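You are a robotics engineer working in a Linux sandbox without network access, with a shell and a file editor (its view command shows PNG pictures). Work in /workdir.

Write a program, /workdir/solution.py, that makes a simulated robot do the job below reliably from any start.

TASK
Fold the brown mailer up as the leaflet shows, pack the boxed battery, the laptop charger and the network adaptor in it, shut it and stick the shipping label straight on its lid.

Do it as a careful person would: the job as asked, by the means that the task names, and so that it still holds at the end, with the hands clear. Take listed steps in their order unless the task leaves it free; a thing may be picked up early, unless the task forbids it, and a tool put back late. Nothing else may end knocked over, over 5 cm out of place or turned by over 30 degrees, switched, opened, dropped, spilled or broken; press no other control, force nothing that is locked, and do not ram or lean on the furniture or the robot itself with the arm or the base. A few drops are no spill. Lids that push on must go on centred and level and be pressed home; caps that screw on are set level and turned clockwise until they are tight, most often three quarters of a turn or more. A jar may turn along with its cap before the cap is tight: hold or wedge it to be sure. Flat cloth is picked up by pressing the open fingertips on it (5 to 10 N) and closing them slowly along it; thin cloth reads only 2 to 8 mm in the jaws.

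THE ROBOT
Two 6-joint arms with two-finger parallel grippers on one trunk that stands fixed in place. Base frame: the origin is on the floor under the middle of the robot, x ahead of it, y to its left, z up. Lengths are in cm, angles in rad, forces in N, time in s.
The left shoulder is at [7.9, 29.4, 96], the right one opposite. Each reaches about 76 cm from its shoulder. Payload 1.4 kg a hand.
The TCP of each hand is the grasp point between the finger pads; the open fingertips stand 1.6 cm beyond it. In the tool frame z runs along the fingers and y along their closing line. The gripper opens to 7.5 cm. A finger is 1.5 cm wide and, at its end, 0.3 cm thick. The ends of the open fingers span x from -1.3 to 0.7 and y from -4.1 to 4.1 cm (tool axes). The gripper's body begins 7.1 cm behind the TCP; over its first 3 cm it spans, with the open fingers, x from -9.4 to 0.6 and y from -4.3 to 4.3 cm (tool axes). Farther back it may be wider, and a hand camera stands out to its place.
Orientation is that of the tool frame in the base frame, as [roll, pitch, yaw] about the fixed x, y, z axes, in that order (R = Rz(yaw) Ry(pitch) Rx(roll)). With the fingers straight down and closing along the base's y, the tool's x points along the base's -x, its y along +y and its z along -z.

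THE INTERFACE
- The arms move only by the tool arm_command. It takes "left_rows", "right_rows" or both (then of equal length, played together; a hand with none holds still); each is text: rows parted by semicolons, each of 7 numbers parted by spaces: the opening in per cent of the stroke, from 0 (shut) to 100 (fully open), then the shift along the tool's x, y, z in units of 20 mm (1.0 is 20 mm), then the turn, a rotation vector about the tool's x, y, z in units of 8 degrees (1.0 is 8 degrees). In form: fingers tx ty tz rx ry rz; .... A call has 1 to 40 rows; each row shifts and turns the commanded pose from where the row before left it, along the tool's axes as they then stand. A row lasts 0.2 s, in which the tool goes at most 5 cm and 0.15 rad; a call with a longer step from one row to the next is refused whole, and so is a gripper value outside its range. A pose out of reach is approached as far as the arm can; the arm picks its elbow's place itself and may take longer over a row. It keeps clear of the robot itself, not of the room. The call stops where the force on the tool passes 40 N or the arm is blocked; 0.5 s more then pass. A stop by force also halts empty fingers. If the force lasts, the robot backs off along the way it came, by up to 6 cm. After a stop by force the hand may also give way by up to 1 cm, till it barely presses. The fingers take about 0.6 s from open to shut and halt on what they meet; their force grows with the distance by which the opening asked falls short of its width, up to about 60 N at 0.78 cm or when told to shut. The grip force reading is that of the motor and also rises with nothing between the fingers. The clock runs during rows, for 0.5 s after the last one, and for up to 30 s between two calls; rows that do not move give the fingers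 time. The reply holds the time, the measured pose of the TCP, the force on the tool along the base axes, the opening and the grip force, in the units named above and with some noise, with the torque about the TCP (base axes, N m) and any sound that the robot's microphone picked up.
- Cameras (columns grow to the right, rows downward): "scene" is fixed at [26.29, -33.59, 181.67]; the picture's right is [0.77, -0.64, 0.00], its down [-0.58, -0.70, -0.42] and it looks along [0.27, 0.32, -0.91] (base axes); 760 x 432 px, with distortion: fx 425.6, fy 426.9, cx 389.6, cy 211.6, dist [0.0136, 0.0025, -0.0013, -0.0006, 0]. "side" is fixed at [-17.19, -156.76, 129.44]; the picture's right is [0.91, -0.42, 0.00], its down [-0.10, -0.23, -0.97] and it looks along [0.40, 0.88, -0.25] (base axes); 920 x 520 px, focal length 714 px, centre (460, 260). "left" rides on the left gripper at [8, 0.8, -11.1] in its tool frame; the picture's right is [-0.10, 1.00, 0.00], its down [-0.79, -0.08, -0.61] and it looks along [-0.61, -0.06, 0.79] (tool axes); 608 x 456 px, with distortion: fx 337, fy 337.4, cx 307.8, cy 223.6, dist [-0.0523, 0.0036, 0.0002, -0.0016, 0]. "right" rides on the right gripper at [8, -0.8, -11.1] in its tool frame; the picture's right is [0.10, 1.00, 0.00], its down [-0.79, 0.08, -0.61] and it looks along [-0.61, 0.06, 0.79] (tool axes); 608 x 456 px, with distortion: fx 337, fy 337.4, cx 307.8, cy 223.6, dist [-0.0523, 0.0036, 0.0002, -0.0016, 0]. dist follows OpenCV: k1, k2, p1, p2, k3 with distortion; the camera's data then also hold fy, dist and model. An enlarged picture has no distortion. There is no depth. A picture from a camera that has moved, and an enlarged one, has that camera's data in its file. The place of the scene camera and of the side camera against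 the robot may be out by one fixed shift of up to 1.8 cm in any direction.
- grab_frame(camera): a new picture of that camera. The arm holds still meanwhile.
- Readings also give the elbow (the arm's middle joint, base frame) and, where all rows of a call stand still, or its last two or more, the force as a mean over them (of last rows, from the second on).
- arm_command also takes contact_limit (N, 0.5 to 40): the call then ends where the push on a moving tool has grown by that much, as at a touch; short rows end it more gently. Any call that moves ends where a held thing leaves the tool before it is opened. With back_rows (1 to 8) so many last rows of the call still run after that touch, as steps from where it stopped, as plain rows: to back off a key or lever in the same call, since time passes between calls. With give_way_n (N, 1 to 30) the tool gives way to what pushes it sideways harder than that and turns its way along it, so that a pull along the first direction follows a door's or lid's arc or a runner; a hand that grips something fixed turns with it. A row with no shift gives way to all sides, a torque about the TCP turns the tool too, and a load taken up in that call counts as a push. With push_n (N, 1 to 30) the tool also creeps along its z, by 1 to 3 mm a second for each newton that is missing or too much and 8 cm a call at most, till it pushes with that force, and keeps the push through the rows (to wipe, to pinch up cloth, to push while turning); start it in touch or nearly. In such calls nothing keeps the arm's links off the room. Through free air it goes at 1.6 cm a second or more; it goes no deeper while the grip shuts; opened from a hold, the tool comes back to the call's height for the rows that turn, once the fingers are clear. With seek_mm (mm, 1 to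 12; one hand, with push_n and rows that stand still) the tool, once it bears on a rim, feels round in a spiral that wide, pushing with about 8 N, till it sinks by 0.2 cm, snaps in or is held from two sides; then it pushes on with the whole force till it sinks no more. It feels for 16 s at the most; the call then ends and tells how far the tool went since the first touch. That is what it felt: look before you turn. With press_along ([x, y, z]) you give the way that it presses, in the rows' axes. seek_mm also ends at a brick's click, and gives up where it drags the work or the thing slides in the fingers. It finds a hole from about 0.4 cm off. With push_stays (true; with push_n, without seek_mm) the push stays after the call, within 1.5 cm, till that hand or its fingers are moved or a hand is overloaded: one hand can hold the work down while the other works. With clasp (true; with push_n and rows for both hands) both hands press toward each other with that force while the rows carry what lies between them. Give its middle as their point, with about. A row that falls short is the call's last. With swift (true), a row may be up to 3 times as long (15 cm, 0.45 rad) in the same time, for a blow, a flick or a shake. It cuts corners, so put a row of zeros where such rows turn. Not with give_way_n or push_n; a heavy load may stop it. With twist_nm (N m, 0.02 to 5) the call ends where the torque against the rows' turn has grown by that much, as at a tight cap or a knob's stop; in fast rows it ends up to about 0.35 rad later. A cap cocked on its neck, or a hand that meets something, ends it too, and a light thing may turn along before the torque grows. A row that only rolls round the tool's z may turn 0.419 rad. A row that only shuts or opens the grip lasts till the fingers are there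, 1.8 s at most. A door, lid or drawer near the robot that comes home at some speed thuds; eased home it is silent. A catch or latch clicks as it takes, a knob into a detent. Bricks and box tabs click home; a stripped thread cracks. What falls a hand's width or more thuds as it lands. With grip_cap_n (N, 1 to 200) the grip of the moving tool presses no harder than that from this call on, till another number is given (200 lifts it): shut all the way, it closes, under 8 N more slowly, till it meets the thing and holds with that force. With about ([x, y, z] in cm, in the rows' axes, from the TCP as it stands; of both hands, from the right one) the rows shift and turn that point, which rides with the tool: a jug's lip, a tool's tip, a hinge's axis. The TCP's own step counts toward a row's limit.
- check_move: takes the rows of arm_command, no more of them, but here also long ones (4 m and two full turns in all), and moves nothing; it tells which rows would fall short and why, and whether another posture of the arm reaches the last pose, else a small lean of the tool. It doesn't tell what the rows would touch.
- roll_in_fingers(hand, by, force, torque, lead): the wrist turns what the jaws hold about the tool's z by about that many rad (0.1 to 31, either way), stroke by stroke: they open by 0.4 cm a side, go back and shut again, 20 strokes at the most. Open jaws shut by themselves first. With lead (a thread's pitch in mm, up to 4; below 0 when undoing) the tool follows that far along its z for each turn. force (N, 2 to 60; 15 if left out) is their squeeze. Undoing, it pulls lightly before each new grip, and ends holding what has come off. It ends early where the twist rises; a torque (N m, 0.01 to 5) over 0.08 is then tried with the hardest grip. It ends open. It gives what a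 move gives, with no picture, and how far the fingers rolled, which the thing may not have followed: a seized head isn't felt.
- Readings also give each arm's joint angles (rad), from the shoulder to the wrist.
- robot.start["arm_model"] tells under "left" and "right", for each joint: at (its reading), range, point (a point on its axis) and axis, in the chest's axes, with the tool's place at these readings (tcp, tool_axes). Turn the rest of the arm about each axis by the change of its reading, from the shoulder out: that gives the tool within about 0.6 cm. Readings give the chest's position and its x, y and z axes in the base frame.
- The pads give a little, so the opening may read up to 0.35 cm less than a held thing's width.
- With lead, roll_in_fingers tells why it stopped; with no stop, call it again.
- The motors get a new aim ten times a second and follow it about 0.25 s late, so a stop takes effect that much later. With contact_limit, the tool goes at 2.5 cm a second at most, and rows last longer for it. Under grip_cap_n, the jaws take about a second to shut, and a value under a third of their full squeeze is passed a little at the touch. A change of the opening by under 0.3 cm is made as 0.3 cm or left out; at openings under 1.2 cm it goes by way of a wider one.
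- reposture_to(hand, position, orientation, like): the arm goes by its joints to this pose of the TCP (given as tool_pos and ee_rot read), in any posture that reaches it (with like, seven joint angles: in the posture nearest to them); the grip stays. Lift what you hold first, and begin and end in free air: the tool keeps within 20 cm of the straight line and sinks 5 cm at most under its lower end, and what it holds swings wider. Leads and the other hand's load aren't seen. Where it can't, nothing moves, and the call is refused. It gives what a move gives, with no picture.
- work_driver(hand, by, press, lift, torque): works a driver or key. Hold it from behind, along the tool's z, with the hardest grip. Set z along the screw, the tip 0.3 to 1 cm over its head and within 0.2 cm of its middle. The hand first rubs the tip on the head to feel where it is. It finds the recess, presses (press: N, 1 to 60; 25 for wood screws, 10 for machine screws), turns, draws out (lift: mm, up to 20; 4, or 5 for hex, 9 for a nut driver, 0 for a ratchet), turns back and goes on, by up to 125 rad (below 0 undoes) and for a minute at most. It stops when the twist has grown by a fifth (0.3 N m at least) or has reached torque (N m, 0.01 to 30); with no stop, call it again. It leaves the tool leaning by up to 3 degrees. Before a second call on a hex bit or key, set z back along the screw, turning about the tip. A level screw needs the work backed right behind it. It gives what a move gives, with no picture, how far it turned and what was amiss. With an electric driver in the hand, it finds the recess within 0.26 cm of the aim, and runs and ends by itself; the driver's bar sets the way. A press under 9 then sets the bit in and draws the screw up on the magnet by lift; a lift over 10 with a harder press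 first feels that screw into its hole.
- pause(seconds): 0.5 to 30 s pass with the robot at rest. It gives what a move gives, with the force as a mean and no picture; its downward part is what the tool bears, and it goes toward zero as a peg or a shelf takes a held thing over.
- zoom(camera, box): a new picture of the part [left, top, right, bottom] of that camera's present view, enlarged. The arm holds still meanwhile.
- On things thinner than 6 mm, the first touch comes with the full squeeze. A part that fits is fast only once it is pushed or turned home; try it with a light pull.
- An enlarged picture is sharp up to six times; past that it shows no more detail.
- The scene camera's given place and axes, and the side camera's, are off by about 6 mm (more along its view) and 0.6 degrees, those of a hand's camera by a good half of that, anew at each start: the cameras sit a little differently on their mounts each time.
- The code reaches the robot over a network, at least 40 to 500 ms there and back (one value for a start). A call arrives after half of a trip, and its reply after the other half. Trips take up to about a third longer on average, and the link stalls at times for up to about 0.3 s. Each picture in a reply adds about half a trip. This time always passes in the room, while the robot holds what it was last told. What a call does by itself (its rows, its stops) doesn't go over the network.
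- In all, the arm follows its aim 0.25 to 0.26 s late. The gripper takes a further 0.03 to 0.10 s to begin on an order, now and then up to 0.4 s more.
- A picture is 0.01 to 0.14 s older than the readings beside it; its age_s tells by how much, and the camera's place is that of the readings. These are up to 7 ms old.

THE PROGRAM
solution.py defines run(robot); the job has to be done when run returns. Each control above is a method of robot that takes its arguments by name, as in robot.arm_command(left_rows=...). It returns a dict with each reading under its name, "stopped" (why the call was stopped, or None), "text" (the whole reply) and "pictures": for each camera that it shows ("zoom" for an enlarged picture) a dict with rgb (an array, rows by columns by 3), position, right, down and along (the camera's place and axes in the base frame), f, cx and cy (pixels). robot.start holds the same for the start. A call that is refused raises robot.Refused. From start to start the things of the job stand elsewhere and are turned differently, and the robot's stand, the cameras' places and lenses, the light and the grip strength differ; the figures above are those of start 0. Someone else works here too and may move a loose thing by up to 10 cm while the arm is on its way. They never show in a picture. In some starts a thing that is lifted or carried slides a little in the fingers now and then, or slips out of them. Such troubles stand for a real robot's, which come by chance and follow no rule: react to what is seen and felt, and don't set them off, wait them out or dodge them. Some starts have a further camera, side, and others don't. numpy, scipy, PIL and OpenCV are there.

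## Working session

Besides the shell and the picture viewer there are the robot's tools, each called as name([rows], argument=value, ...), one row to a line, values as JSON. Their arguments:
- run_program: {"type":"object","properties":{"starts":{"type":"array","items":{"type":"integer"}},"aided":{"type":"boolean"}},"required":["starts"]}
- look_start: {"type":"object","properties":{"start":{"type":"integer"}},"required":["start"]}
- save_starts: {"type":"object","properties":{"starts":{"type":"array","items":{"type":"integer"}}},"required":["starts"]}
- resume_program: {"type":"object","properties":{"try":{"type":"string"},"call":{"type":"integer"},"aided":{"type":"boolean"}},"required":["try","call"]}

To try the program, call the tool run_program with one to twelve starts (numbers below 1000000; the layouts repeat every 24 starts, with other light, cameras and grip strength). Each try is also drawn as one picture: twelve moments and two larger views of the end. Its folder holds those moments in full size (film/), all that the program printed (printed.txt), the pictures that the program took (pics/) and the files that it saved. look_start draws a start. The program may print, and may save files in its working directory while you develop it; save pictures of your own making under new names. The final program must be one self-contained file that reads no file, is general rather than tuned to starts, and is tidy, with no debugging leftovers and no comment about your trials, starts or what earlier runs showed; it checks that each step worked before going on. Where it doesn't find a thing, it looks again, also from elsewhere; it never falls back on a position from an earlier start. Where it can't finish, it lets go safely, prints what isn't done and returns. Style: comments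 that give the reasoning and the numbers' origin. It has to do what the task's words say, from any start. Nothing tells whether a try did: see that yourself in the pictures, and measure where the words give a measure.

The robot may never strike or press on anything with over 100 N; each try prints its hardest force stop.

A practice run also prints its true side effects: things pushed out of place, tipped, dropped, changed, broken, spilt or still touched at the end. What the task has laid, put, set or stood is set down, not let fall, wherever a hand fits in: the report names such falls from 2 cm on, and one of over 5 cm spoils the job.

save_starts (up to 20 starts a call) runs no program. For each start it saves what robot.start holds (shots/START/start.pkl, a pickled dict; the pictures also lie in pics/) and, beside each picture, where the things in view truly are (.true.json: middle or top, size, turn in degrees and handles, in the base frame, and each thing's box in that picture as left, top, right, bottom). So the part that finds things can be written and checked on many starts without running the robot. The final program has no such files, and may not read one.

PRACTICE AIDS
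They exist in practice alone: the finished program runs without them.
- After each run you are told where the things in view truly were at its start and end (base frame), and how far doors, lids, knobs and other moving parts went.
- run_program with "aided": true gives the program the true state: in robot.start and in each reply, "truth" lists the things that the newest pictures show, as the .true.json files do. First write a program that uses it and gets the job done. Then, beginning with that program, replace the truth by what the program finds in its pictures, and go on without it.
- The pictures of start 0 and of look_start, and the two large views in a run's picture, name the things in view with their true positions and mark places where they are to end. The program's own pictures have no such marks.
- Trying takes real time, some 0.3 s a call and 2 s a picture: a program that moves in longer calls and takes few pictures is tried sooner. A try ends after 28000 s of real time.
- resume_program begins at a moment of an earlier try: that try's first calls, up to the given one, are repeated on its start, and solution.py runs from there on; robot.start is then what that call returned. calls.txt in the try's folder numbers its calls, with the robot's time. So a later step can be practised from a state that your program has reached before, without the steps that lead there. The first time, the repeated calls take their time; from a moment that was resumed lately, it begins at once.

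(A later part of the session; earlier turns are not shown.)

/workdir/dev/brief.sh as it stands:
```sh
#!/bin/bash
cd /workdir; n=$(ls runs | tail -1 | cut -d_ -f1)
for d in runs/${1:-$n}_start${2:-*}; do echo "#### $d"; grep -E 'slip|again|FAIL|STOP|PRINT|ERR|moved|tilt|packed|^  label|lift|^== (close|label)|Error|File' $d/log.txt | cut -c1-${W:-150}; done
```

```bash
cd /workdir; W=130 dev/brief.sh 154 | grep -v "ERR\|lift\|== close" | cut -c1-130; grep -h CLIP runs/154_*/log.txt | awk '{print $2,$3,$4}' | sort | uniq -c
```

```text
#### runs/154_start24
      5 slipped 0.1 [ 0.3  0.1 -0.1] [-0.6 -0.7  0.1]
      10 slipped -0.1 [ 0.2  0.1 -0.1] [-0.8 -0.2  0.1]
   STOP 110 stopped in row 12 (left hand): the force on the tool passed its limit at 40 N (the readings are from after the
   again raise the front wall stopped in row 12 (left hand): the force on the tool passed its limit at 40 N (the readings are from
  see 127 tilt 21 T22 f5 b20/0 l2
  see 136 tilt 21 T22 f5 b20/0 l2
  packed b [-0.1  0.1  1.1] y-1 t0 c [-2.7  0.1  3.1] y0 t0 a [5.  1.  2.8] y-90 t0
  see 637 moved -0.1 1.2 1.2 
  label [ 1.3 -0.4  7.4] 1.0 3 [7.2 7.6]
== label n807 t1839 p152 cpu85 38.4 0.2 -90 
#### runs/154_start25
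      5 slipped -0.0 [-1.3  0.2 -0.1] [-0.1  0.4 -0. ]
      10 slipped -0.0 [-1.4 -0.1 -0.1] [-0.2  0.3  0. ]
  see 88 moved 0.5 1.2 -2.6 
   slip
   slip
   slip
   slip
   again raise the front wall the front edge slips off the finger
  see 372 moved -1.3 -0.8 1.0 b81 ro41
  packed b [-0.6  0.1  1.1] y0 t0 c [-2.8 -0.1  3.1] y0 t0 a [5.6 0.6 2.8] y-89 t0
  label [ 1.5 -0.2  7.4] 0.0 3 [7.2 7.6]
== label n807 t2016 p142 cpu84 36.0 -0.1 -90 
#### runs/154_start27
      4 slipped 0.0 [ 0.8  0.4 -0.1] [-0.1 -0.   0. ]
  packed b [-0.4  0.1  1.1] y0 t0 c [-2.5  0.3  3.1] y-1 t0 a [4.9 0.9 2.8] y-90 t0
  label [ 1.  -0.3  7.4] 1.0 2 [7.2 7.6]
== label n807 t1981 p151 cpu78 36.8 1.8 -92 
#### runs/154_start28
      6 slipped -0.3 [ 1.   0.1 -0. ] [-1.  -0.4 -0. ]
  packed b [-0.2 -0.1  1.1] y-1 t0 c [-2.4 -0.1  3.1] y0 t0 a [4.7 0.4 2.8] y-90 t0
  label [1.4 0.2 7.4] 0.0 3 [7.2 7.6]
== label n728 t1637 p133 cpu72 38.4 0.2 -90 
#### runs/154_start29
      4 slipped -0.2 [ 0.7 -0.4 -0. ] [-0.8 -0.8  0. ]
   again pack the charger stopped in row 1 (left hand): the held thing left the tool; the commanded pose is now the measured one
  packed b [-0.4  0.   1.1] y0 t0 c [-2.7  0.1  3.1] y0 t0 a [5.3 0.6 2.8] y-90 t0
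  see 588 moved -0.1 1.3 1.4 
  label [ 1.1 -0.   7.4] 2.0 3 [7.2 7.6]
== label n761 t1671 p146 cpu78 38.4 0.3 -88 
#### runs/154_start30
      4 slipped -0.7 [-1.  -0.2 -0.1] [ 0.5 -0.  -0. ]
      8 slipped -0.5 [-1.2 -0.4 -0.1] [ 0.1 -0.6 -0. ]
  see 394 moved 1.2 -0.5 -0.6 b78 lo44
   again lock the left wall the end wall is not between the fingers
  packed b [-0.2  0.   1.1] y1 t0 c [-2.8  0.   3.1] y0 t0 a [5.1 0.1 2.8] y-89 t0
  label [ 1.2 -0.8  7.4] 1.0 3 [7.2 7.6]
== label n818 t2144 p146 cpu81 41.5 -0.1 -87 
#### runs/154_start40
      4 slipped -0.6 [ 0.3 -0.4  0. ] [-0.2  0.  -0.1]
  see 325 moved -1.3 -0.7 0.8 b81 ro43
  packed b [-0.1 -0.   1.1] y-1 t0 c [-2.5  0.   3.1] y0 t0 a [5.1 0.7 2.8] y-89 t0
  see 603 moved -0.8 1.1 2.1 
  see 736 moved -0.6 0.1 -5.5 
  label [ 1.2 -0.6  7.4] 1.0 3 [7.2 7.6]
== label n786 t1988 p142 cpu78 43.4 -5.1 -72 
#### runs/154_start56
      5 slipped 0.5 [-1.2  0.5 -0. ] [-0.1  0.2 -0. ]
      11 slipped 0.4 [-0.9  0.4 -0.1] [-1.1 -0.1 -0.1]
  see 122 moved 0.8 1.5 1.5 
      2 slipped 0.3 [ 0.5 -0.2 -0. ] [ 0.7 -0.5  0. ]
   slip
   again lock the left wall a row fell short
   again lock the left wall a row fell short
   again lock the left wall a row fell short
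   again pack the battery the left hand finds no free way
  packed b [0.1 0.4 1.1] y-1 t0 c [-3.4  0.3  3.1] y-2 t0 a [5.1 0.5 2.8] y-89 t0
  label [ 1.6 -0.4  7.4] 1.0 3 [7.2 7.6]
== label n972 t2254 p195 cpu101 36.7 0.3 -89 
#### runs/154_start59
      6 slipped 0.1 [-1.5  0.6 -0.1] [-0.3 -0.5  0.1]
      12 slipped 0.1 [-1.1  0.6 -0.2] [-0.4 -0.8  0.1]
      6 slipped 0.4 [-0.9  0.3 -0.1] [-0.1  0.3 -0. ]
      12 slipped 0.4 [-0.7  0.5 -0.1] [0.  0.2 0. ]
      18 slipped 0.1 [ 0.2  0.3 -0.1] [0.  0.2 0. ]
      24 slipped -0.1 [ 1.   0.1 -0.2] [0.6 0.4 0.1]
  see 370 moved -1.1 -0.7 0.2 b80 ro45
   STOP 407 stopped in row 2 (right hand): the force on the tool passed its limit at 40 N (the readings are from after the
   again stopped in row 2 (right hand): the force on the tool passed its limit at 40 N (the readings are from after the stop); the
  see 464 moved 1.0 -0.7 -0.2 b79 lo44
  see 500 moved 1.3 0.1 -0.7 
   again pack the battery the left hand finds no free way
   again pack the battery there is no place for the battery
   again pack the battery there is no place for the battery
   again pack the battery there is no place for the battery
   again pack the battery there is no place for the battery
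   again pack the battery there is no place for the battery
   again pack the battery there is no place for the battery
   again pack the battery there is no place for the battery
FAIL pack Trouble('could not pack the battery')
#### runs/154_start63
      5 slipped 0.2 [ 0.1  0.1 -0.1] [-0.1  0.  -0. ]
      11 slipped 0.0 [-0.3  0.  -0.1] [-0.4  0.1 -0. ]
      17 slipped 0.0 [-0.9  0.9 -0.3] [-0.3 -0.4 -0. ]
      6 slipped 2.3 [-2.  -0.2 -0.1] [ 0.8 -1.  -0.1]
  see 136 moved 3.4 2.0 4.2 
      5 slipped -0.6 [ 0.3  0.2 -0. ] [-0.3  0.4  0.1]
      11 slipped -0.0 [ 0.1  0.4 -0. ] [ 0.   0.4 -0. ]
      16 slipped -0.2 [ 0.1  0.1 -0. ] [-0.5  0.3 -0.1]
      21 slipped -0.2 [-1.1  0.2 -0.1] [-0.7  0.1 -0.1]
  see 151 moved 0.2 1.5 -1.2 
  see 275 moved -1.1 0.5 0.6 
  see 413 moved -0.9 -1.2 0.0 b74 ro44
   again raise the left wall a row fell short
  see 503 moved -1.2 0.3 0.4 
   again pack the battery the battery did not go in
   STOP 638 stopped in row 17 (left hand): the force on the tool changed by as much as was asked; the commanded pose now l
   again pack the battery the battery is out of reach
   again pack the battery the battery is out of reach
   again pack the battery the battery is out of reach
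   again pack the battery the battery is out of reach
   again pack the battery the battery is out of reach
   again pack the battery the battery is out of reach
   again pack the battery the battery is out of reach
FAIL pack Trouble('could not pack the battery')
#### runs/154_start67
      6 slipped 0.3 [ 0.  -0.  -0.1] [-1.2 -0.5 -0.1]
      12 slipped 0.2 [ 0.6  0.5 -0.1] [-2.  -1.2 -0.1]
      18 slipped 2.4 [-0.7  1.4 -0.2] [ 0.3 -1.5 -0.4]
  see 115 moved -0.6 1.7 -0.6 
      6 slipped -0.1 [ 1.5 -0.8  0.1] [-0.5  0.4 -0.1]
      12 slipped 0.0 [ 1.3 -0.6  0. ] [-1.  -0.5 -0. ]
      18 slipped 0.4 [ 0.6 -0.   0.1] [-2.  -1.6 -0.1]
  see 129 moved 0.2 1.8 6.1 
      3 slipped -0.0 [-0.2 -0.1  0. ] [-0.4 -0.2  0. ]
      1 slipped -0.2 [ 0.7 -0.2 -0. ] [ 0.3 -0.1 -0. ]
  packed b [0.1 0.  1.1] y0 t0 c [-2.6 -0.1  3.1] y0 t0 a [ 5.5 -0.1  2.8] y-90 t0
  label [ 1.9 -0.   7.4] 1.0 3 [7.2 7.6]
== label n799 t1834 p145 cpu82 36.6 2.4 -92 
#### runs/154_start70
      5 slipped 0.1 [ 0.2 -0.  -0.1] [-1.4 -0.6 -0. ]
      2 slipped -0.4 [ 0.2 -0.9 -0. ] [ 0.5 -0.4  0. ]
  see 371 moved -1.7 -0.6 1.0 b80 ro43
   again lock the left wall the end wall is not between the fingers
  packed b [-0.2  0.3  1.1] y-1 t0 c [-2.4 -0.3  3.1] y0 t0 a [5.1 0.6 2.8] y-90 t0
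  see 684 moved -0.8 1.1 1.3 
  see 818 moved -0.3 -0.2 -7.2 
  label [ 1.1 -0.4  7.4] 0.0 2 [7.2 7.6]
== label n869 t2261 p154 cpu85 45.0 -2.6 -76 
      2 back_off l j4
     10 draw_off r j4
      1 go l j4
      5 go r j4
```

```bash
cd /workdir; cat src/65_pack.py; for s in 59 63; do echo "## $s"; sed -n '/== ends/,$p' runs/154_start$s/log.txt | cut -c1-170 | head -22; done
```

```text
# ---------------------------------------------------------------------------
# Packing
# ---------------------------------------------------------------------------
LID_BACK = Fold("lid", "lid", (7, 20.2, 0.55), {0: (-46, 52, 63)}, -24, UPRIGHT)
# Where each item is let go in the mailer's frame (x, y, z, turn): the battery fills the bottom, and the charger
# and the adaptor lie side by side on it. Beside the battery the fingers touch the walls before it is quite down.
BERTHS = {"battery": (0, 0, 0.8, 0), "charger": (-2.6, 0.2, 2.1, 0), "adaptor": (5.3, 0.4, 2.1, 90)}


def lean_lid_back(cell, hand, count):
    pinch(hand.other)
    first = LID_BACK.pose(cell.angles["lid"] + 15)
    hand.go(shifted(first, (5, -5, 2)), 0)
    hand.move([first])
    hand.move(LID_BACK.sweep((cell.angles["lid"] + 15, 0), (cell.angles["lid"], 0), (-30, 1), (-48 - 8 * count, 1.2)), 8)
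    cell.arms.wait(3)
    say(hand, "apex")
    hand.move(LID_BACK.sweep((-48, 1), (-5, 0)), 12)
    cell.angles["lid"] = -20
    hand.leave((5, -6, 2))


def open_wide(cell):
    """The upright lid would be in the way of a hand that reaches into the box."""
    hand = Hand(cell, "right")
    make_room(cell, [("left", on_front_wall(88)), ("right", LID_BACK.pose(-48)), ("right", LID_BACK.pose(15))]
              + [(side, tool((0, 0, 2), (-15, 0, 90))) for side in SIDES], "left")
    until(cell, "open the lid", lambda: cell.angles["back"] + cell.angles["lid"] < 79,
          lambda n: lean_lid_back(cell, hand, n), lambda: inspect(cell, ["back", "lid"]))
    unpinch(cell)
    cell.needs = []


def berth(cell, name, turn=0):
    x, y, z, yaw = BERTHS[name]
    return cell.B @ flat_pose(x, y, rad(yaw + turn), z)


def way_in(cell, name, T):
    """The best hand, grasp and goal for an item that lies at T; None if no grasp suits both places."""
    best = (-np.inf, None)
    for (worth, side, G), turn in itertools.product(pick_options(cell, name, T), (0, 180)):
        goal = berth(cell, name, turn)
        # Inside the box the fingers have no room to spare, so the pose is rated from higher up.
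        rate = cell.rater(side, ITEM_SIZES[name][1] / STROKE, [name])
        margin = min(rate([shifted(goal @ G, UP * 3), shifted(goal @ G, UP * 9)]) + 1, 15 * solve_arm(side, goal @ G)[1])
        if margin > 1.1 and min(margin, 2) + worth > best[0]:
            best = (min(margin, 2) + worth, (side, G, goal))
    return best[1]


def put_in(cell, name):
    arms, way = cell.arms, way_in(cell, name, cell.items[name])
    if way is None:
        return put_aside(cell, name, Floor(cell, [(block(46, 36, 1), cell.B)]), cell.B, lambda spot: way_in(cell, name, spot))
    side, G, goal = way
    pick_up(cell, name, side, G)
    # The lid leans back, so the way in is straight down from just above the walls.
    up = UP * (9.8 - BERTHS[name][2])
    cell.go(side, shifted(goal @ G, up), margin=1.5, speed=14, load=as_load(name, G))
    push = arms.settle(side, carrying=True) * (1, 1, 0)
    # The lid's wings come down on the battery unless it lies within 0.8 cm of the middle.
    views = views_of_load(cell, side, (12, -20, 30))
    held = refit_item(views, name, arms.at(side) @ inv(G))
    audit_item(cell, "load", views, name, arms.at(side) @ inv(G), held)
    T = goal @ inv(held) @ arms.at(side)
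    arms.move(side, [(shifted(T, up), push)] * 2 + [(shifted(T, UP * 3), push)], 4, carrying=True)
    push = arms.settle(side, carrying=True) * (1, 1, 0) if arms.lag(side)[2] > -1.2 else push
    arms.move(side, [(T, push)] * 2, 4, carrying=True)
    say(Hand(cell, side), "down")
    if arms.lag(side)[2] < -1.2 or arms.width(side) < 1:
        arms.move(side, [shifted(T, up)], 5, carrying=True)
        raise Trouble("the %s did not go in" % name)
    let_go(cell, side, (ITEM_SIZES[name][1] + (0.35 if name == "battery" else 0.6)) / STROKE)
    cell.packed.append(name)
    cell.go_home(side)


def pack(cell, name):
    def attempt(_):
        locate(cell, name)
        put_in(cell, name)

    until(cell, "pack the " + name, lambda: name in cell.packed, attempt, lambda: inspect(cell, []), 8)
## 59
== ends n537 t1234 p115 cpu55 43.4 9.3 -104 
    apex r [ 7.1 10.4 12.7] lag [-0.1  0.4  0.5] F [-1.  4. -3.] w0.00
  see 552 b93 l-24
  see 561 f87
   pick battery 1 est -0.3 -0.2 -0.3 true -0.4 0.1 0.3
    grip battery l [34.9 -3.   0.8] lag [-0.  -0.3 -0.1] F [-0.  1. -1.] w5.58
   again pack the battery the left hand finds no free way
  see 592 f86 b97/89 l-28/-19
  see 593 
   again pack the battery there is no place for the battery
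  see 608 f86 b98/89 l-30/-19
  see 609 
   again pack the battery there is no place for the battery
  see 625 f86 b98/89 l-30/-19
  see 626 
   again pack the battery there is no place for the battery
  see 642 f86 b98/89 l-30/-19
  see 643 
   again pack the battery there is no place for the battery
  see 659 f86 b98/89 l-30/-19
  see 660 
   again pack the battery there is no place for the battery
## 63
== ends n583 t1423 p114 cpu62 37.8 -4.6 -96 
    apex r [ 7.1 10.2 12.6] lag [-0.1  0.5  0.5] F [-2.  5. -4.] w0.00
  see 598 b89 l-17
  see 611 f88
   pick battery 1 est -0.2 0.2 -0.3 true 0.6 0.2 0.1
    grip battery l [62.7 16.1  0.5] lag [-0.  -0.1  0.2] F [-0.  0. -1.] w5.58
   load battery 2 est 0.3 -0.3 0.4 true 0.4 -0.4 0.1
    down l [-0.7  0.   2.7] lag [ 0.4 -0.4 -1.2] F [-2.  1. -5.] w5.58
   again pack the battery the battery did not go in
   STOP 638 stopped in row 17 (left hand): the force on the tool changed by as much as was asked; the commanded pose now l
  see 654 f88 b91 l-19
  see 655 
   again pack the battery the battery is out of reach
  see 667 f88 b93 l-22
  see 668 
   again pack the battery the battery is out of reach
  see 678 f88 b93 l-22
  see 679 
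   again pack the battery the battery is out of reach
  see 689 f88 b94 l-24
  see 690 
   again pack the battery the battery is out of reach
```

```bash
cd /workdir; sed -n '1,13p;43,87p;125,200p' src/53_items.py
```

```text
# ---------------------------------------------------------------------------
# Handling the battery, the charger and the adaptor
# ---------------------------------------------------------------------------
GRIP_FORCE = 20  # enough for their weight, and gentle on the battery's carton
# The hand's camera sees the whole of an item from here (given in the frame of the grasp).
OVER_GRASP = pose(p=(4, 0, -12))
# Across the item's middle, with the fingertips 0.7 cm above its underside; a slight lean costs least.
GRASPS = [(flat_pose(0, 0, turn) @ tool((0, 0, 0.7), (-lean, 0, 90)), abs(lean - 15) * 0.02)
          for lean in range(-10, 41, 10) for turn in (0, math.pi)]


def other_items(cell, name):
    return [part for other, T in cell.items.items() if other != name for part in item_parts(other, T)]


def same_way_round(T, like):
    return T if T[:3, 0] @ like[:3, 0] > 0 else T @ flat_pose(0, 0, math.pi)


def locate(cell, name):
    """Look for an item where it was, and else all over the table."""
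    if name in cell.items:
        last = cell.items.pop(name)
        view = cell.look_down(square_round(last, 22))
        mask_known(cell, view)
        T = find_item(view, name, last[:2, 3], 13)
        if T is not None:
            cell.items[name] = same_way_round(T, last)
            return
    if cell.pinching:
        unpinch(cell)
    look_for(cell, lambda: name in cell.items, lambda view: survey(cell, view, [name]))
    if name not in cell.items:
        raise Trouble("the %s is nowhere to be seen" % name)


def wide_enough(name):
    return min(100, (ITEM_SIZES[name][1] + 2.4) / STROKE)


def pick_options(cell, name, T):
    """(margin, side, grasp) for the ways in which an item that lies at T can be picked up."""
    options = []
    for side in SIDES:
        rate = cell.rater(side, wide_enough(name), [name])
        for G, cost in GRASPS:
            margin = rate([T @ G, shifted(T @ G, UP * 3), T @ G @ OVER_GRASP])
            if margin > 0.6:
                options.append((min(margin, 2.5) - cost, side, G))
    return sorted(options, key=lambda option: -option[0])


def ease_of_picking(cell, name, T):
    return max([option[0] for option in pick_options(cell, name, T)], default=0)



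def pick_up(cell, name, side, G):
    """Grasp and lift an item, after a last look from close by."""
    arms, last = cell.arms, cell.items[name]
    cell.go(side, last @ G @ OVER_GRASP, wide_enough(name))
    T = find_item(cell.look_from(side), name, last[:2, 3], 4)
    if T is None or np.linalg.norm(same_way_round(T, last) - last) > 2.5:
        raise Trouble("the %s is not where it was" % name)
    cell.items[name] = same_way_round(T, last)
    T = cell.items[name] @ G
    arms.move(side, [T @ pose(p=-UP * 3)], 10)
    push = arms.settle(side)
    view = cell.look_from(side)
    audit_item(cell, "pick", [view], name, cell.items[name], refit_item([view], name, cell.items[name]))
    T = refit_item([view], name, cell.items[name]) @ G
    arms.move(side, [(T @ pose(p=-UP * 3), push)] * 2 + [(T, push)], 6)
    if arms.lag(side)[2] < -0.9:
        raise Trouble("a finger has come down on the %s" % name)
    arms.set_opening(side, 0, 7, grip_cap_n=GRIP_FORCE)
    say(Hand(cell, side), "grip " + name)
    if min(abs(arms.width(side) + 0.15 - size) for size in ITEM_SIZES[name][1:]) > 0.5:
        raise Trouble("the %s is not between the fingers" % name)
    cell.holding = side
    del cell.items[name]
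    arms.move(side, [shifted(T, UP * 2.8)], 6, carrying=True)


def as_load(name, G):
    return placed(inv(G), np.column_stack([rim_of(item_parts(name, pose()))[::2],
                                           np.full(len(ITEM_SLABS[name].rim[::2]), ITEM_SIZES[name][2] / 2)]))


def let_go(cell, side, opening):
    cell.holding = None
    cell.arms.set_opening(side, opening)
    cell.arms.move(side, [shifted(cell.arms.aim[side], UP * 9)], 7)


def put_aside(cell, name, busy, B, suits=lambda spot: True):
    """Move an item off the busy floor, to a handy place that stays so while the mailer is folded at B."""
    T, options = cell.items[name], pick_options(cell, name, cell.items[name])
    if not options:
        return nudge(cell, name)
    taken = Floor(cell, cell.fixtures() + other_items(cell, name))
    # The ends of the blank and the hands that fold them will need this much; behind the lid no hand can get at it.
    wanted, behind = Floor(cell, [(block(68, 32, 1), B)]), Floor(cell, [(block(36, 30, 1), B @ pose(p=Y * 15))])
    spots = []
    for x, y, yaw in itertools.product(np.arange(22, 61, 1.5), range(-58, 59, 2), np.radians((0, 45, 90, 135))):
        spot = flat_pose(x, y, yaw, TABLE_Z)
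        rim = rim_of(item_parts(name, spot))
        room = min(busy.gap(rim), taken.gap(rim) - 1.5, busy.inside(rim) + 1)
        reach = np.hypot(x - 6, abs(y) - 30)
        if room > 1.9 and 22 < reach < 56:
            worth = min(room, 4) + min(wanted.gap(rim), 2) + 3 * min(behind.gap(rim), 2) - 0.15 * max(reach - 46, 0)
            spots.append((worth - 0.05 * np.linalg.norm(spot - T), spot))
    for _, spot in sorted(spots, key=lambda spot: -spot[0])[:600]:
        ways = ((side, G, goal) for (_, side, G), goal in itertools.product(options[:8], (spot, spot @ flat_pose(0, 0, math.pi)))
                if cell.rater(side, wide_enough(name), [name])([goal @ G, shifted(goal @ G, UP * 9)]) > 1)
        # It has to be easy to pick up again.
        way = ease_of_picking(cell, name, spot) > 1.8 and suits(spot) and next(ways, None)
        if way:
            side, G, goal = way
            pick_up(cell, name, side, G)
            cell.go(side, shifted(goal @ G, UP * 2.8), margin=1.8, speed=14, load=as_load(name, G))
            cell.arms.move(side, [goal @ G] * 2, 5, carrying=True)
            let_go(cell, side, wide_enough(name))
            cell.items[name] = goal
            return cell.go_home(side)
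    raise Trouble("there is no place for the %s" % name)
```

```bash
cd /workdir; ls; wc -l src/*; cat src/65_pack.py
```

```text
build.py
dev
exp
old
pics
runs
shots
solution.py
src
start0
   205 src/10_geom.py
    84 src/20_mailer.py
    68 src/25_body.py
   180 src/28_vision.py
   193 src/30_motion.py
   180 src/40_cell.py
   245 src/45_survey.py
   135 src/48_track.py
   168 src/50_hand.py
   193 src/53_items.py
   236 src/56_place.py
   385 src/60_fold.py
    86 src/65_pack.py
   154 src/70_close.py
   159 src/80_label.py
    49 src/90_run.py
  2720 total


# ---------------------------------------------------------------------------
# Packing
# ---------------------------------------------------------------------------
LID_BACK = Fold("lid", "lid", (7, 20.2, 0.55), {0: (-46, 52, 63)}, -24, UPRIGHT)
# Where each item is let go in the mailer's frame (x, y, z, turn): the battery fills the bottom, and the charger
# and the adaptor lie side by side on it. Beside the battery the fingers touch the walls before it is quite down.
BERTHS = {"battery": (0, 0, 0.8, 0), "charger": (-2.6, 0.2, 2.1, 0), "adaptor": (5.3, 0.4, 2.1, 90)}


def lean_lid_back(cell, hand, count):
    pinch(hand.other)
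    first = LID_BACK.pose(cell.angles["lid"] + 15)
    hand.go(shifted(first, (5, -5, 2)), 0)
    hand.move([first])
    hand.move(LID_BACK.sweep((cell.angles["lid"] + 15, 0), (cell.angles["lid"], 0), (-30, 1), (-48 - 8 * count, 1.2)), 8)
    cell.arms.wait(3)
    say(hand, "apex")
    hand.move(LID_BACK.sweep((-48, 1), (-5, 0)), 12)
    cell.angles["lid"] = -20
    hand.leave((5, -6, 2))


def open_wide(cell):
    """The upright lid would be in the way of a hand that reaches into the box."""
    hand = Hand(cell, "right")
    make_room(cell, [("left", on_front_wall(88)), ("right", LID_BACK.pose(-48)), ("right", LID_BACK.pose(15))]
              + [(side, tool((0, 0, 2), (-15, 0, 90))) for side in SIDES], "left")
    until(cell, "open the lid", lambda: cell.angles["back"] + cell.angles["lid"] < 79,
          lambda n: lean_lid_back(cell, hand, n), lambda: inspect(cell, ["back", "lid"]))
    unpinch(cell)
    cell.needs = []


def berth(cell, name, turn=0):
    x, y, z, yaw = BERTHS[name]
    return cell.B @ flat_pose(x, y, rad(yaw + turn), z)


def way_in(cell, name, T):
    """The best hand, grasp and goal for an item that lies at T; None if no grasp suits both places."""
    best = (-np.inf, None)
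    for (worth, side, G), turn in itertools.product(pick_options(cell, name, T), (0, 180)):
        goal = berth(cell, name, turn)
        # Inside the box the fingers have no room to spare, so the pose is rated from higher up.
        rate = cell.rater(side, ITEM_SIZES[name][1] / STROKE, [name])
        margin = min(rate([shifted(goal @ G, UP * 3), shifted(goal @ G, UP * 9)]) + 1, 15 * solve_arm(side, goal @ G)[1])
        if margin > 1.1 and min(margin, 2) + worth > best[0]:
            best = (min(margin, 2) + worth, (side, G, goal))
    return best[1]


def put_in(cell, name):
    arms, way = cell.arms, way_in(cell, name, cell.items[name])
    if way is None:
        return put_aside(cell, name, Floor(cell, [(block(46, 36, 1), cell.B)]), cell.B, lambda spot: way_in(cell, name, spot))
    side, G, goal = way
    pick_up(cell, name, side, G)
    # The lid leans back, so the way in is straight down from just above the walls.
    up = UP * (9.8 - BERTHS[name][2])
    cell.go(side, shifted(goal @ G, up), margin=1.5, speed=14, load=as_load(name, G))
    push = arms.settle(side, carrying=True) * (1, 1, 0)
    # The lid's wings come down on the battery unless it lies within 0.8 cm of the middle.
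    views = views_of_load(cell, side, (12, -20, 30))
    held = refit_item(views, name, arms.at(side) @ inv(G))
    audit_item(cell, "load", views, name, arms.at(side) @ inv(G), held)
    T = goal @ inv(held) @ arms.at(side)
    arms.move(side, [(shifted(T, up), push)] * 2 + [(shifted(T, UP * 3), push)], 4, carrying=True)
    push = arms.settle(side, carrying=True) * (1, 1, 0) if arms.lag(side)[2] > -1.2 else push
    arms.move(side, [(T, push)] * 2, 4, carrying=True)
    say(Hand(cell, side), "down")
    if arms.lag(side)[2] < -1.2 or arms.width(side) < 1:
        arms.move(side, [shifted(T, up)], 5, carrying=True)
        raise Trouble("the %s did not go in" % name)
    let_go(cell, side, (ITEM_SIZES[name][1] + (0.35 if name == "battery" else 0.6)) / STROKE)
    cell.packed.append(name)
    cell.go_home(side)


def pack(cell, name):
    def attempt(_):
        locate(cell, name)
        put_in(cell, name)

    until(cell, "pack the " + name, lambda: name in cell.packed, attempt, lambda: inspect(cell, []), 8)
```

```bash
cd /workdir; cat src/53_items.py; cat src/90_run.py
```

```text
# ---------------------------------------------------------------------------
# Handling the battery, the charger and the adaptor
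# ---------------------------------------------------------------------------
GRIP_FORCE = 20  # enough for their weight, and gentle on the battery's carton
# The hand's camera sees the whole of an item from here (given in the frame of the grasp).
OVER_GRASP = pose(p=(4, 0, -12))
# Across the item's middle, with the fingertips 0.7 cm above its underside; a slight lean costs least.
GRASPS = [(flat_pose(0, 0, turn) @ tool((0, 0, 0.7), (-lean, 0, 90)), abs(lean - 15) * 0.02)
          for lean in range(-10, 41, 10) for turn in (0, math.pi)]


class Floor:
    """How far each point of the table lies from some parts and balls, seen from above."""

    def __init__(self, cell, parts, balls=()):
        self.table, free = cell.table, np.ones((280, 280), np.uint8)
        for slab, T in parts:
            cv2.fillConvexPoly(free, cv2.convexHull(self.pixels(apply(T, slab.corners))), 0)
        for ball in balls:
            cv2.circle(free, self.pixels(ball).tolist(), math.ceil(2 * ball[3]), 0, -1)
        self.map = cv2.distanceTransform(free, cv2.DIST_L2, 5) / 2

    @staticmethod
    def pixels(points):
        return np.int32(np.clip(np.round((points[..., :2] + (0, 70)) * 2), 0, 279))

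    def gap(self, points):
        u, v = self.pixels(points).T
        return float(self.map[v, u].min())

    def inside(self, points):
        """How far points lie from the table's edge."""
        x0, x1, y0, y1 = self.table
        return min((points[..., :2] - (x0, y0)).min(), ((x1, y1) - points[..., :2]).min())


def rim_of(parts):
    return np.vstack([apply(T, slab.rim) for slab, T in parts])


def other_items(cell, name):
    return [part for other, T in cell.items.items() if other != name for part in item_parts(other, T)]


def same_way_round(T, like):
    return T if T[:3, 0] @ like[:3, 0] > 0 else T @ flat_pose(0, 0, math.pi)


def locate(cell, name):
    """Look for an item where it was, and else all over the table."""
    if name in cell.items:
        last = cell.items.pop(name)
        view = cell.look_down(square_round(last, 22))
        mask_known(cell, view)
        T = find_item(view, name, last[:2, 3], 13)
        if T is not None:
            cell.items[name] = same_way_round(T, last)
            return
    if cell.pinching:
        unpinch(cell)
    look_for(cell, lambda: name in cell.items, lambda view: survey(cell, view, [name]))
    if name not in cell.items:
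        raise Trouble("the %s is nowhere to be seen" % name)


def wide_enough(name):
    return min(100, (ITEM_SIZES[name][1] + 2.4) / STROKE)


def pick_options(cell, name, T):
    """(margin, side, grasp) for the ways in which an item that lies at T can be picked up."""
    options = []
    for side in SIDES:
        rate = cell.rater(side, wide_enough(name), [name])
        for G, cost in GRASPS:
            margin = rate([T @ G, shifted(T @ G, UP * 3), T @ G @ OVER_GRASP])
            if margin > 0.6:
                options.append((min(margin, 2.5) - cost, side, G))
    return sorted(options, key=lambda option: -option[0])


def ease_of_picking(cell, name, T):
    return max([option[0] for option in pick_options(cell, name, T)], default=0)


def trailing(cell, side, point, turn, way=0.0):
    """Shut fingertips at a point, on their way over the table. As far as the reach allows they trail the wrist,
    which is 25.6 cm from them: ahead of it they would dig in."""
    out = (point - apply(cell.arms.cal[side].foot, SHOULDER[side])) * (1, 1, 0)
    wrist = out + 8 * way
    back = (out - wrist * min(1, 46.5 / np.linalg.norm(wrist))) / 25.6
    down = math.sqrt(max(1 - back @ back, 0.2))
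    return tool(point, frame(back - UP * down, -out) @ rot(UP * rad(turn)))


def nudge(cell, name):
    """Push an item that can't be grasped where it lies a little way toward a place where it can."""
    T, (length, width, _) = cell.items[name], ITEM_SIZES[name]
    floor, best = Floor(cell, cell.fixtures() + mailer_parts(cell.B, cell.angles)), (0.3, None)
    for heading in np.radians(np.arange(0, 360, 30)):
        way = rot(UP * heading) @ X
        behind = 1 / max(abs(way[0]) / length * 2, abs(way[1]) / width * 2)
        after = T @ pose(p=way * 6)
        rim = rim_of(item_parts(name, after))
        if floor.inside(rim) < 2 or floor.gap(rim) < 1:
            continue
        points = apply(T, [UP * 0.6 - way * (behind + 2.5), UP * 0.6 + way * (6 - behind)])
        nearer = min(np.linalg.norm((T[:3, 3] - s)[:2]) for s in SHOULDER.values()) \
            - min(np.linalg.norm((after[:3, 3] - s)[:2]) for s in SHOULDER.values())
        worth = 0.1 * nearer + ease_of_picking(cell, name, after)
        for side, turn in itertools.product(SIDES, (0, 90, -90)):
            poses = [trailing(cell, side, point, turn, T[:3, :3] @ way / 2) for point in points]
            margin = cell.rater(side, 0, [name])([shifted(poses[0], UP * 4), *poses])
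            if margin > 0.5 and min(margin, 1.5) + worth > best[0]:
                best = (min(margin, 1.5) + worth, side, poses)
    if best[1] is None:
        raise Trouble("the %s is out of reach" % name)
    _, side, (start, end) = best
    cell.go(side, shifted(start, UP * 4), 0)
    cell.arms.move(side, [start, end, end, blend(end, start, 0.4), shifted(blend(end, start, 0.4), UP * 4)], 5)
    cell.go_home(side)


def pick_up(cell, name, side, G):
    """Grasp and lift an item, after a last look from close by."""
    arms, last = cell.arms, cell.items[name]
    cell.go(side, last @ G @ OVER_GRASP, wide_enough(name))
    T = find_item(cell.look_from(side), name, last[:2, 3], 4)
    if T is None or np.linalg.norm(same_way_round(T, last) - last) > 2.5:
        raise Trouble("the %s is not where it was" % name)
    cell.items[name] = same_way_round(T, last)
    T = cell.items[name] @ G
    arms.move(side, [T @ pose(p=-UP * 3)], 10)
    push = arms.settle(side)
    view = cell.look_from(side)
    audit_item(cell, "pick", [view], name, cell.items[name], refit_item([view], name, cell.items[name]))
    T = refit_item([view], name, cell.items[name]) @ G
    arms.move(side, [(T @ pose(p=-UP * 3), push)] * 2 + [(T, push)], 6)
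    if arms.lag(side)[2] < -0.9:
        raise Trouble("a finger has come down on the %s" % name)
    arms.set_opening(side, 0, 7, grip_cap_n=GRIP_FORCE)
    say(Hand(cell, side), "grip " + name)
    if min(abs(arms.width(side) + 0.15 - size) for size in ITEM_SIZES[name][1:]) > 0.5:
        raise Trouble("the %s is not between the fingers" % name)
    cell.holding = side
    del cell.items[name]
    arms.move(side, [shifted(T, UP * 2.8)], 6, carrying=True)


def as_load(name, G):
    return placed(inv(G), np.column_stack([rim_of(item_parts(name, pose()))[::2],
                                           np.full(len(ITEM_SLABS[name].rim[::2]), ITEM_SIZES[name][2] / 2)]))


def let_go(cell, side, opening):
    cell.holding = None
    cell.arms.set_opening(side, opening)
    cell.arms.move(side, [shifted(cell.arms.aim[side], UP * 9)], 7)


def put_aside(cell, name, busy, B, suits=lambda spot: True):
    """Move an item off the busy floor, to a handy place that stays so while the mailer is folded at B."""
    T, options = cell.items[name], pick_options(cell, name, cell.items[name])
    if not options:
        return nudge(cell, name)
    taken = Floor(cell, cell.fixtures() + other_items(cell, name))
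    # The ends of the blank and the hands that fold them will need this much; behind the lid no hand can get at it.
    wanted, behind = Floor(cell, [(block(68, 32, 1), B)]), Floor(cell, [(block(36, 30, 1), B @ pose(p=Y * 15))])
    spots = []
    for x, y, yaw in itertools.product(np.arange(22, 61, 1.5), range(-58, 59, 2), np.radians((0, 45, 90, 135))):
        spot = flat_pose(x, y, yaw, TABLE_Z)
        rim = rim_of(item_parts(name, spot))
        room = min(busy.gap(rim), taken.gap(rim) - 1.5, busy.inside(rim) + 1)
        reach = np.hypot(x - 6, abs(y) - 30)
        if room > 1.9 and 22 < reach < 56:
            worth = min(room, 4) + min(wanted.gap(rim), 2) + 3 * min(behind.gap(rim), 2) - 0.15 * max(reach - 46, 0)
            spots.append((worth - 0.05 * np.linalg.norm(spot - T), spot))
    for _, spot in sorted(spots, key=lambda spot: -spot[0])[:600]:
        ways = ((side, G, goal) for (_, side, G), goal in itertools.product(options[:8], (spot, spot @ flat_pose(0, 0, math.pi)))
                if cell.rater(side, wide_enough(name), [name])([goal @ G, shifted(goal @ G, UP * 9)]) > 1)
        # It has to be easy to pick up again.
        way = ease_of_picking(cell, name, spot) > 1.8 and suits(spot) and next(ways, None)
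        if way:
            side, G, goal = way
            pick_up(cell, name, side, G)
            cell.go(side, shifted(goal @ G, UP * 2.8), margin=1.8, speed=14, load=as_load(name, G))
            cell.arms.move(side, [goal @ G] * 2, 5, carrying=True)
            let_go(cell, side, wide_enough(name))
            cell.items[name] = goal
            return cell.go_home(side)
    raise Trouble("there is no place for the %s" % name)


# ---------------------------------------------------------------------------
# The job
# ---------------------------------------------------------------------------
def get_ready(cell):
    for tries_left in (2, 1, 0):
        try:
            look_round(cell)
            calibrate(cell)
            # With the scene camera put right, everything is measured again.
            return look_round(cell)
        except Trouble as trouble:
            note("again", trouble)
            if not tries_left:
                raise
            cell.back_off()


def fold_ends(cell):
    """A locked end makes the mailer too stiff to get under the other one, so both are raised first."""
    for side in ("right", "left"):
        raise_end(cell, Hand(cell, side))
    for side in ("left", "right"):
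        roll_end(cell, Hand(cell, side))


def pack_all(cell):
    open_wide(cell)
    for name in BERTHS:
        pack(cell, name)


STEPS = {"find the things": get_ready, "fold up the front and back walls": fold_walls, "fold in the ears": fold_in_ears,
         "fold and lock the end walls": fold_ends, "pack the three items": pack_all, "shut the mailer": close_up,
         "stick on the label": stick_label}


def run(robot):
    cell, todo = Cell(robot), list(STEPS)
    try:
        while todo:
            STEPS[todo[0]](cell)
            del todo[0]
    except (Trouble, robot.Refused) as trouble:
        print("Stopped: %s. Not done: %s." % (trouble, "; ".join(todo)))
        cell.back_off()
    else:
        print("The mailer is folded, packed, shut and labelled.")
```

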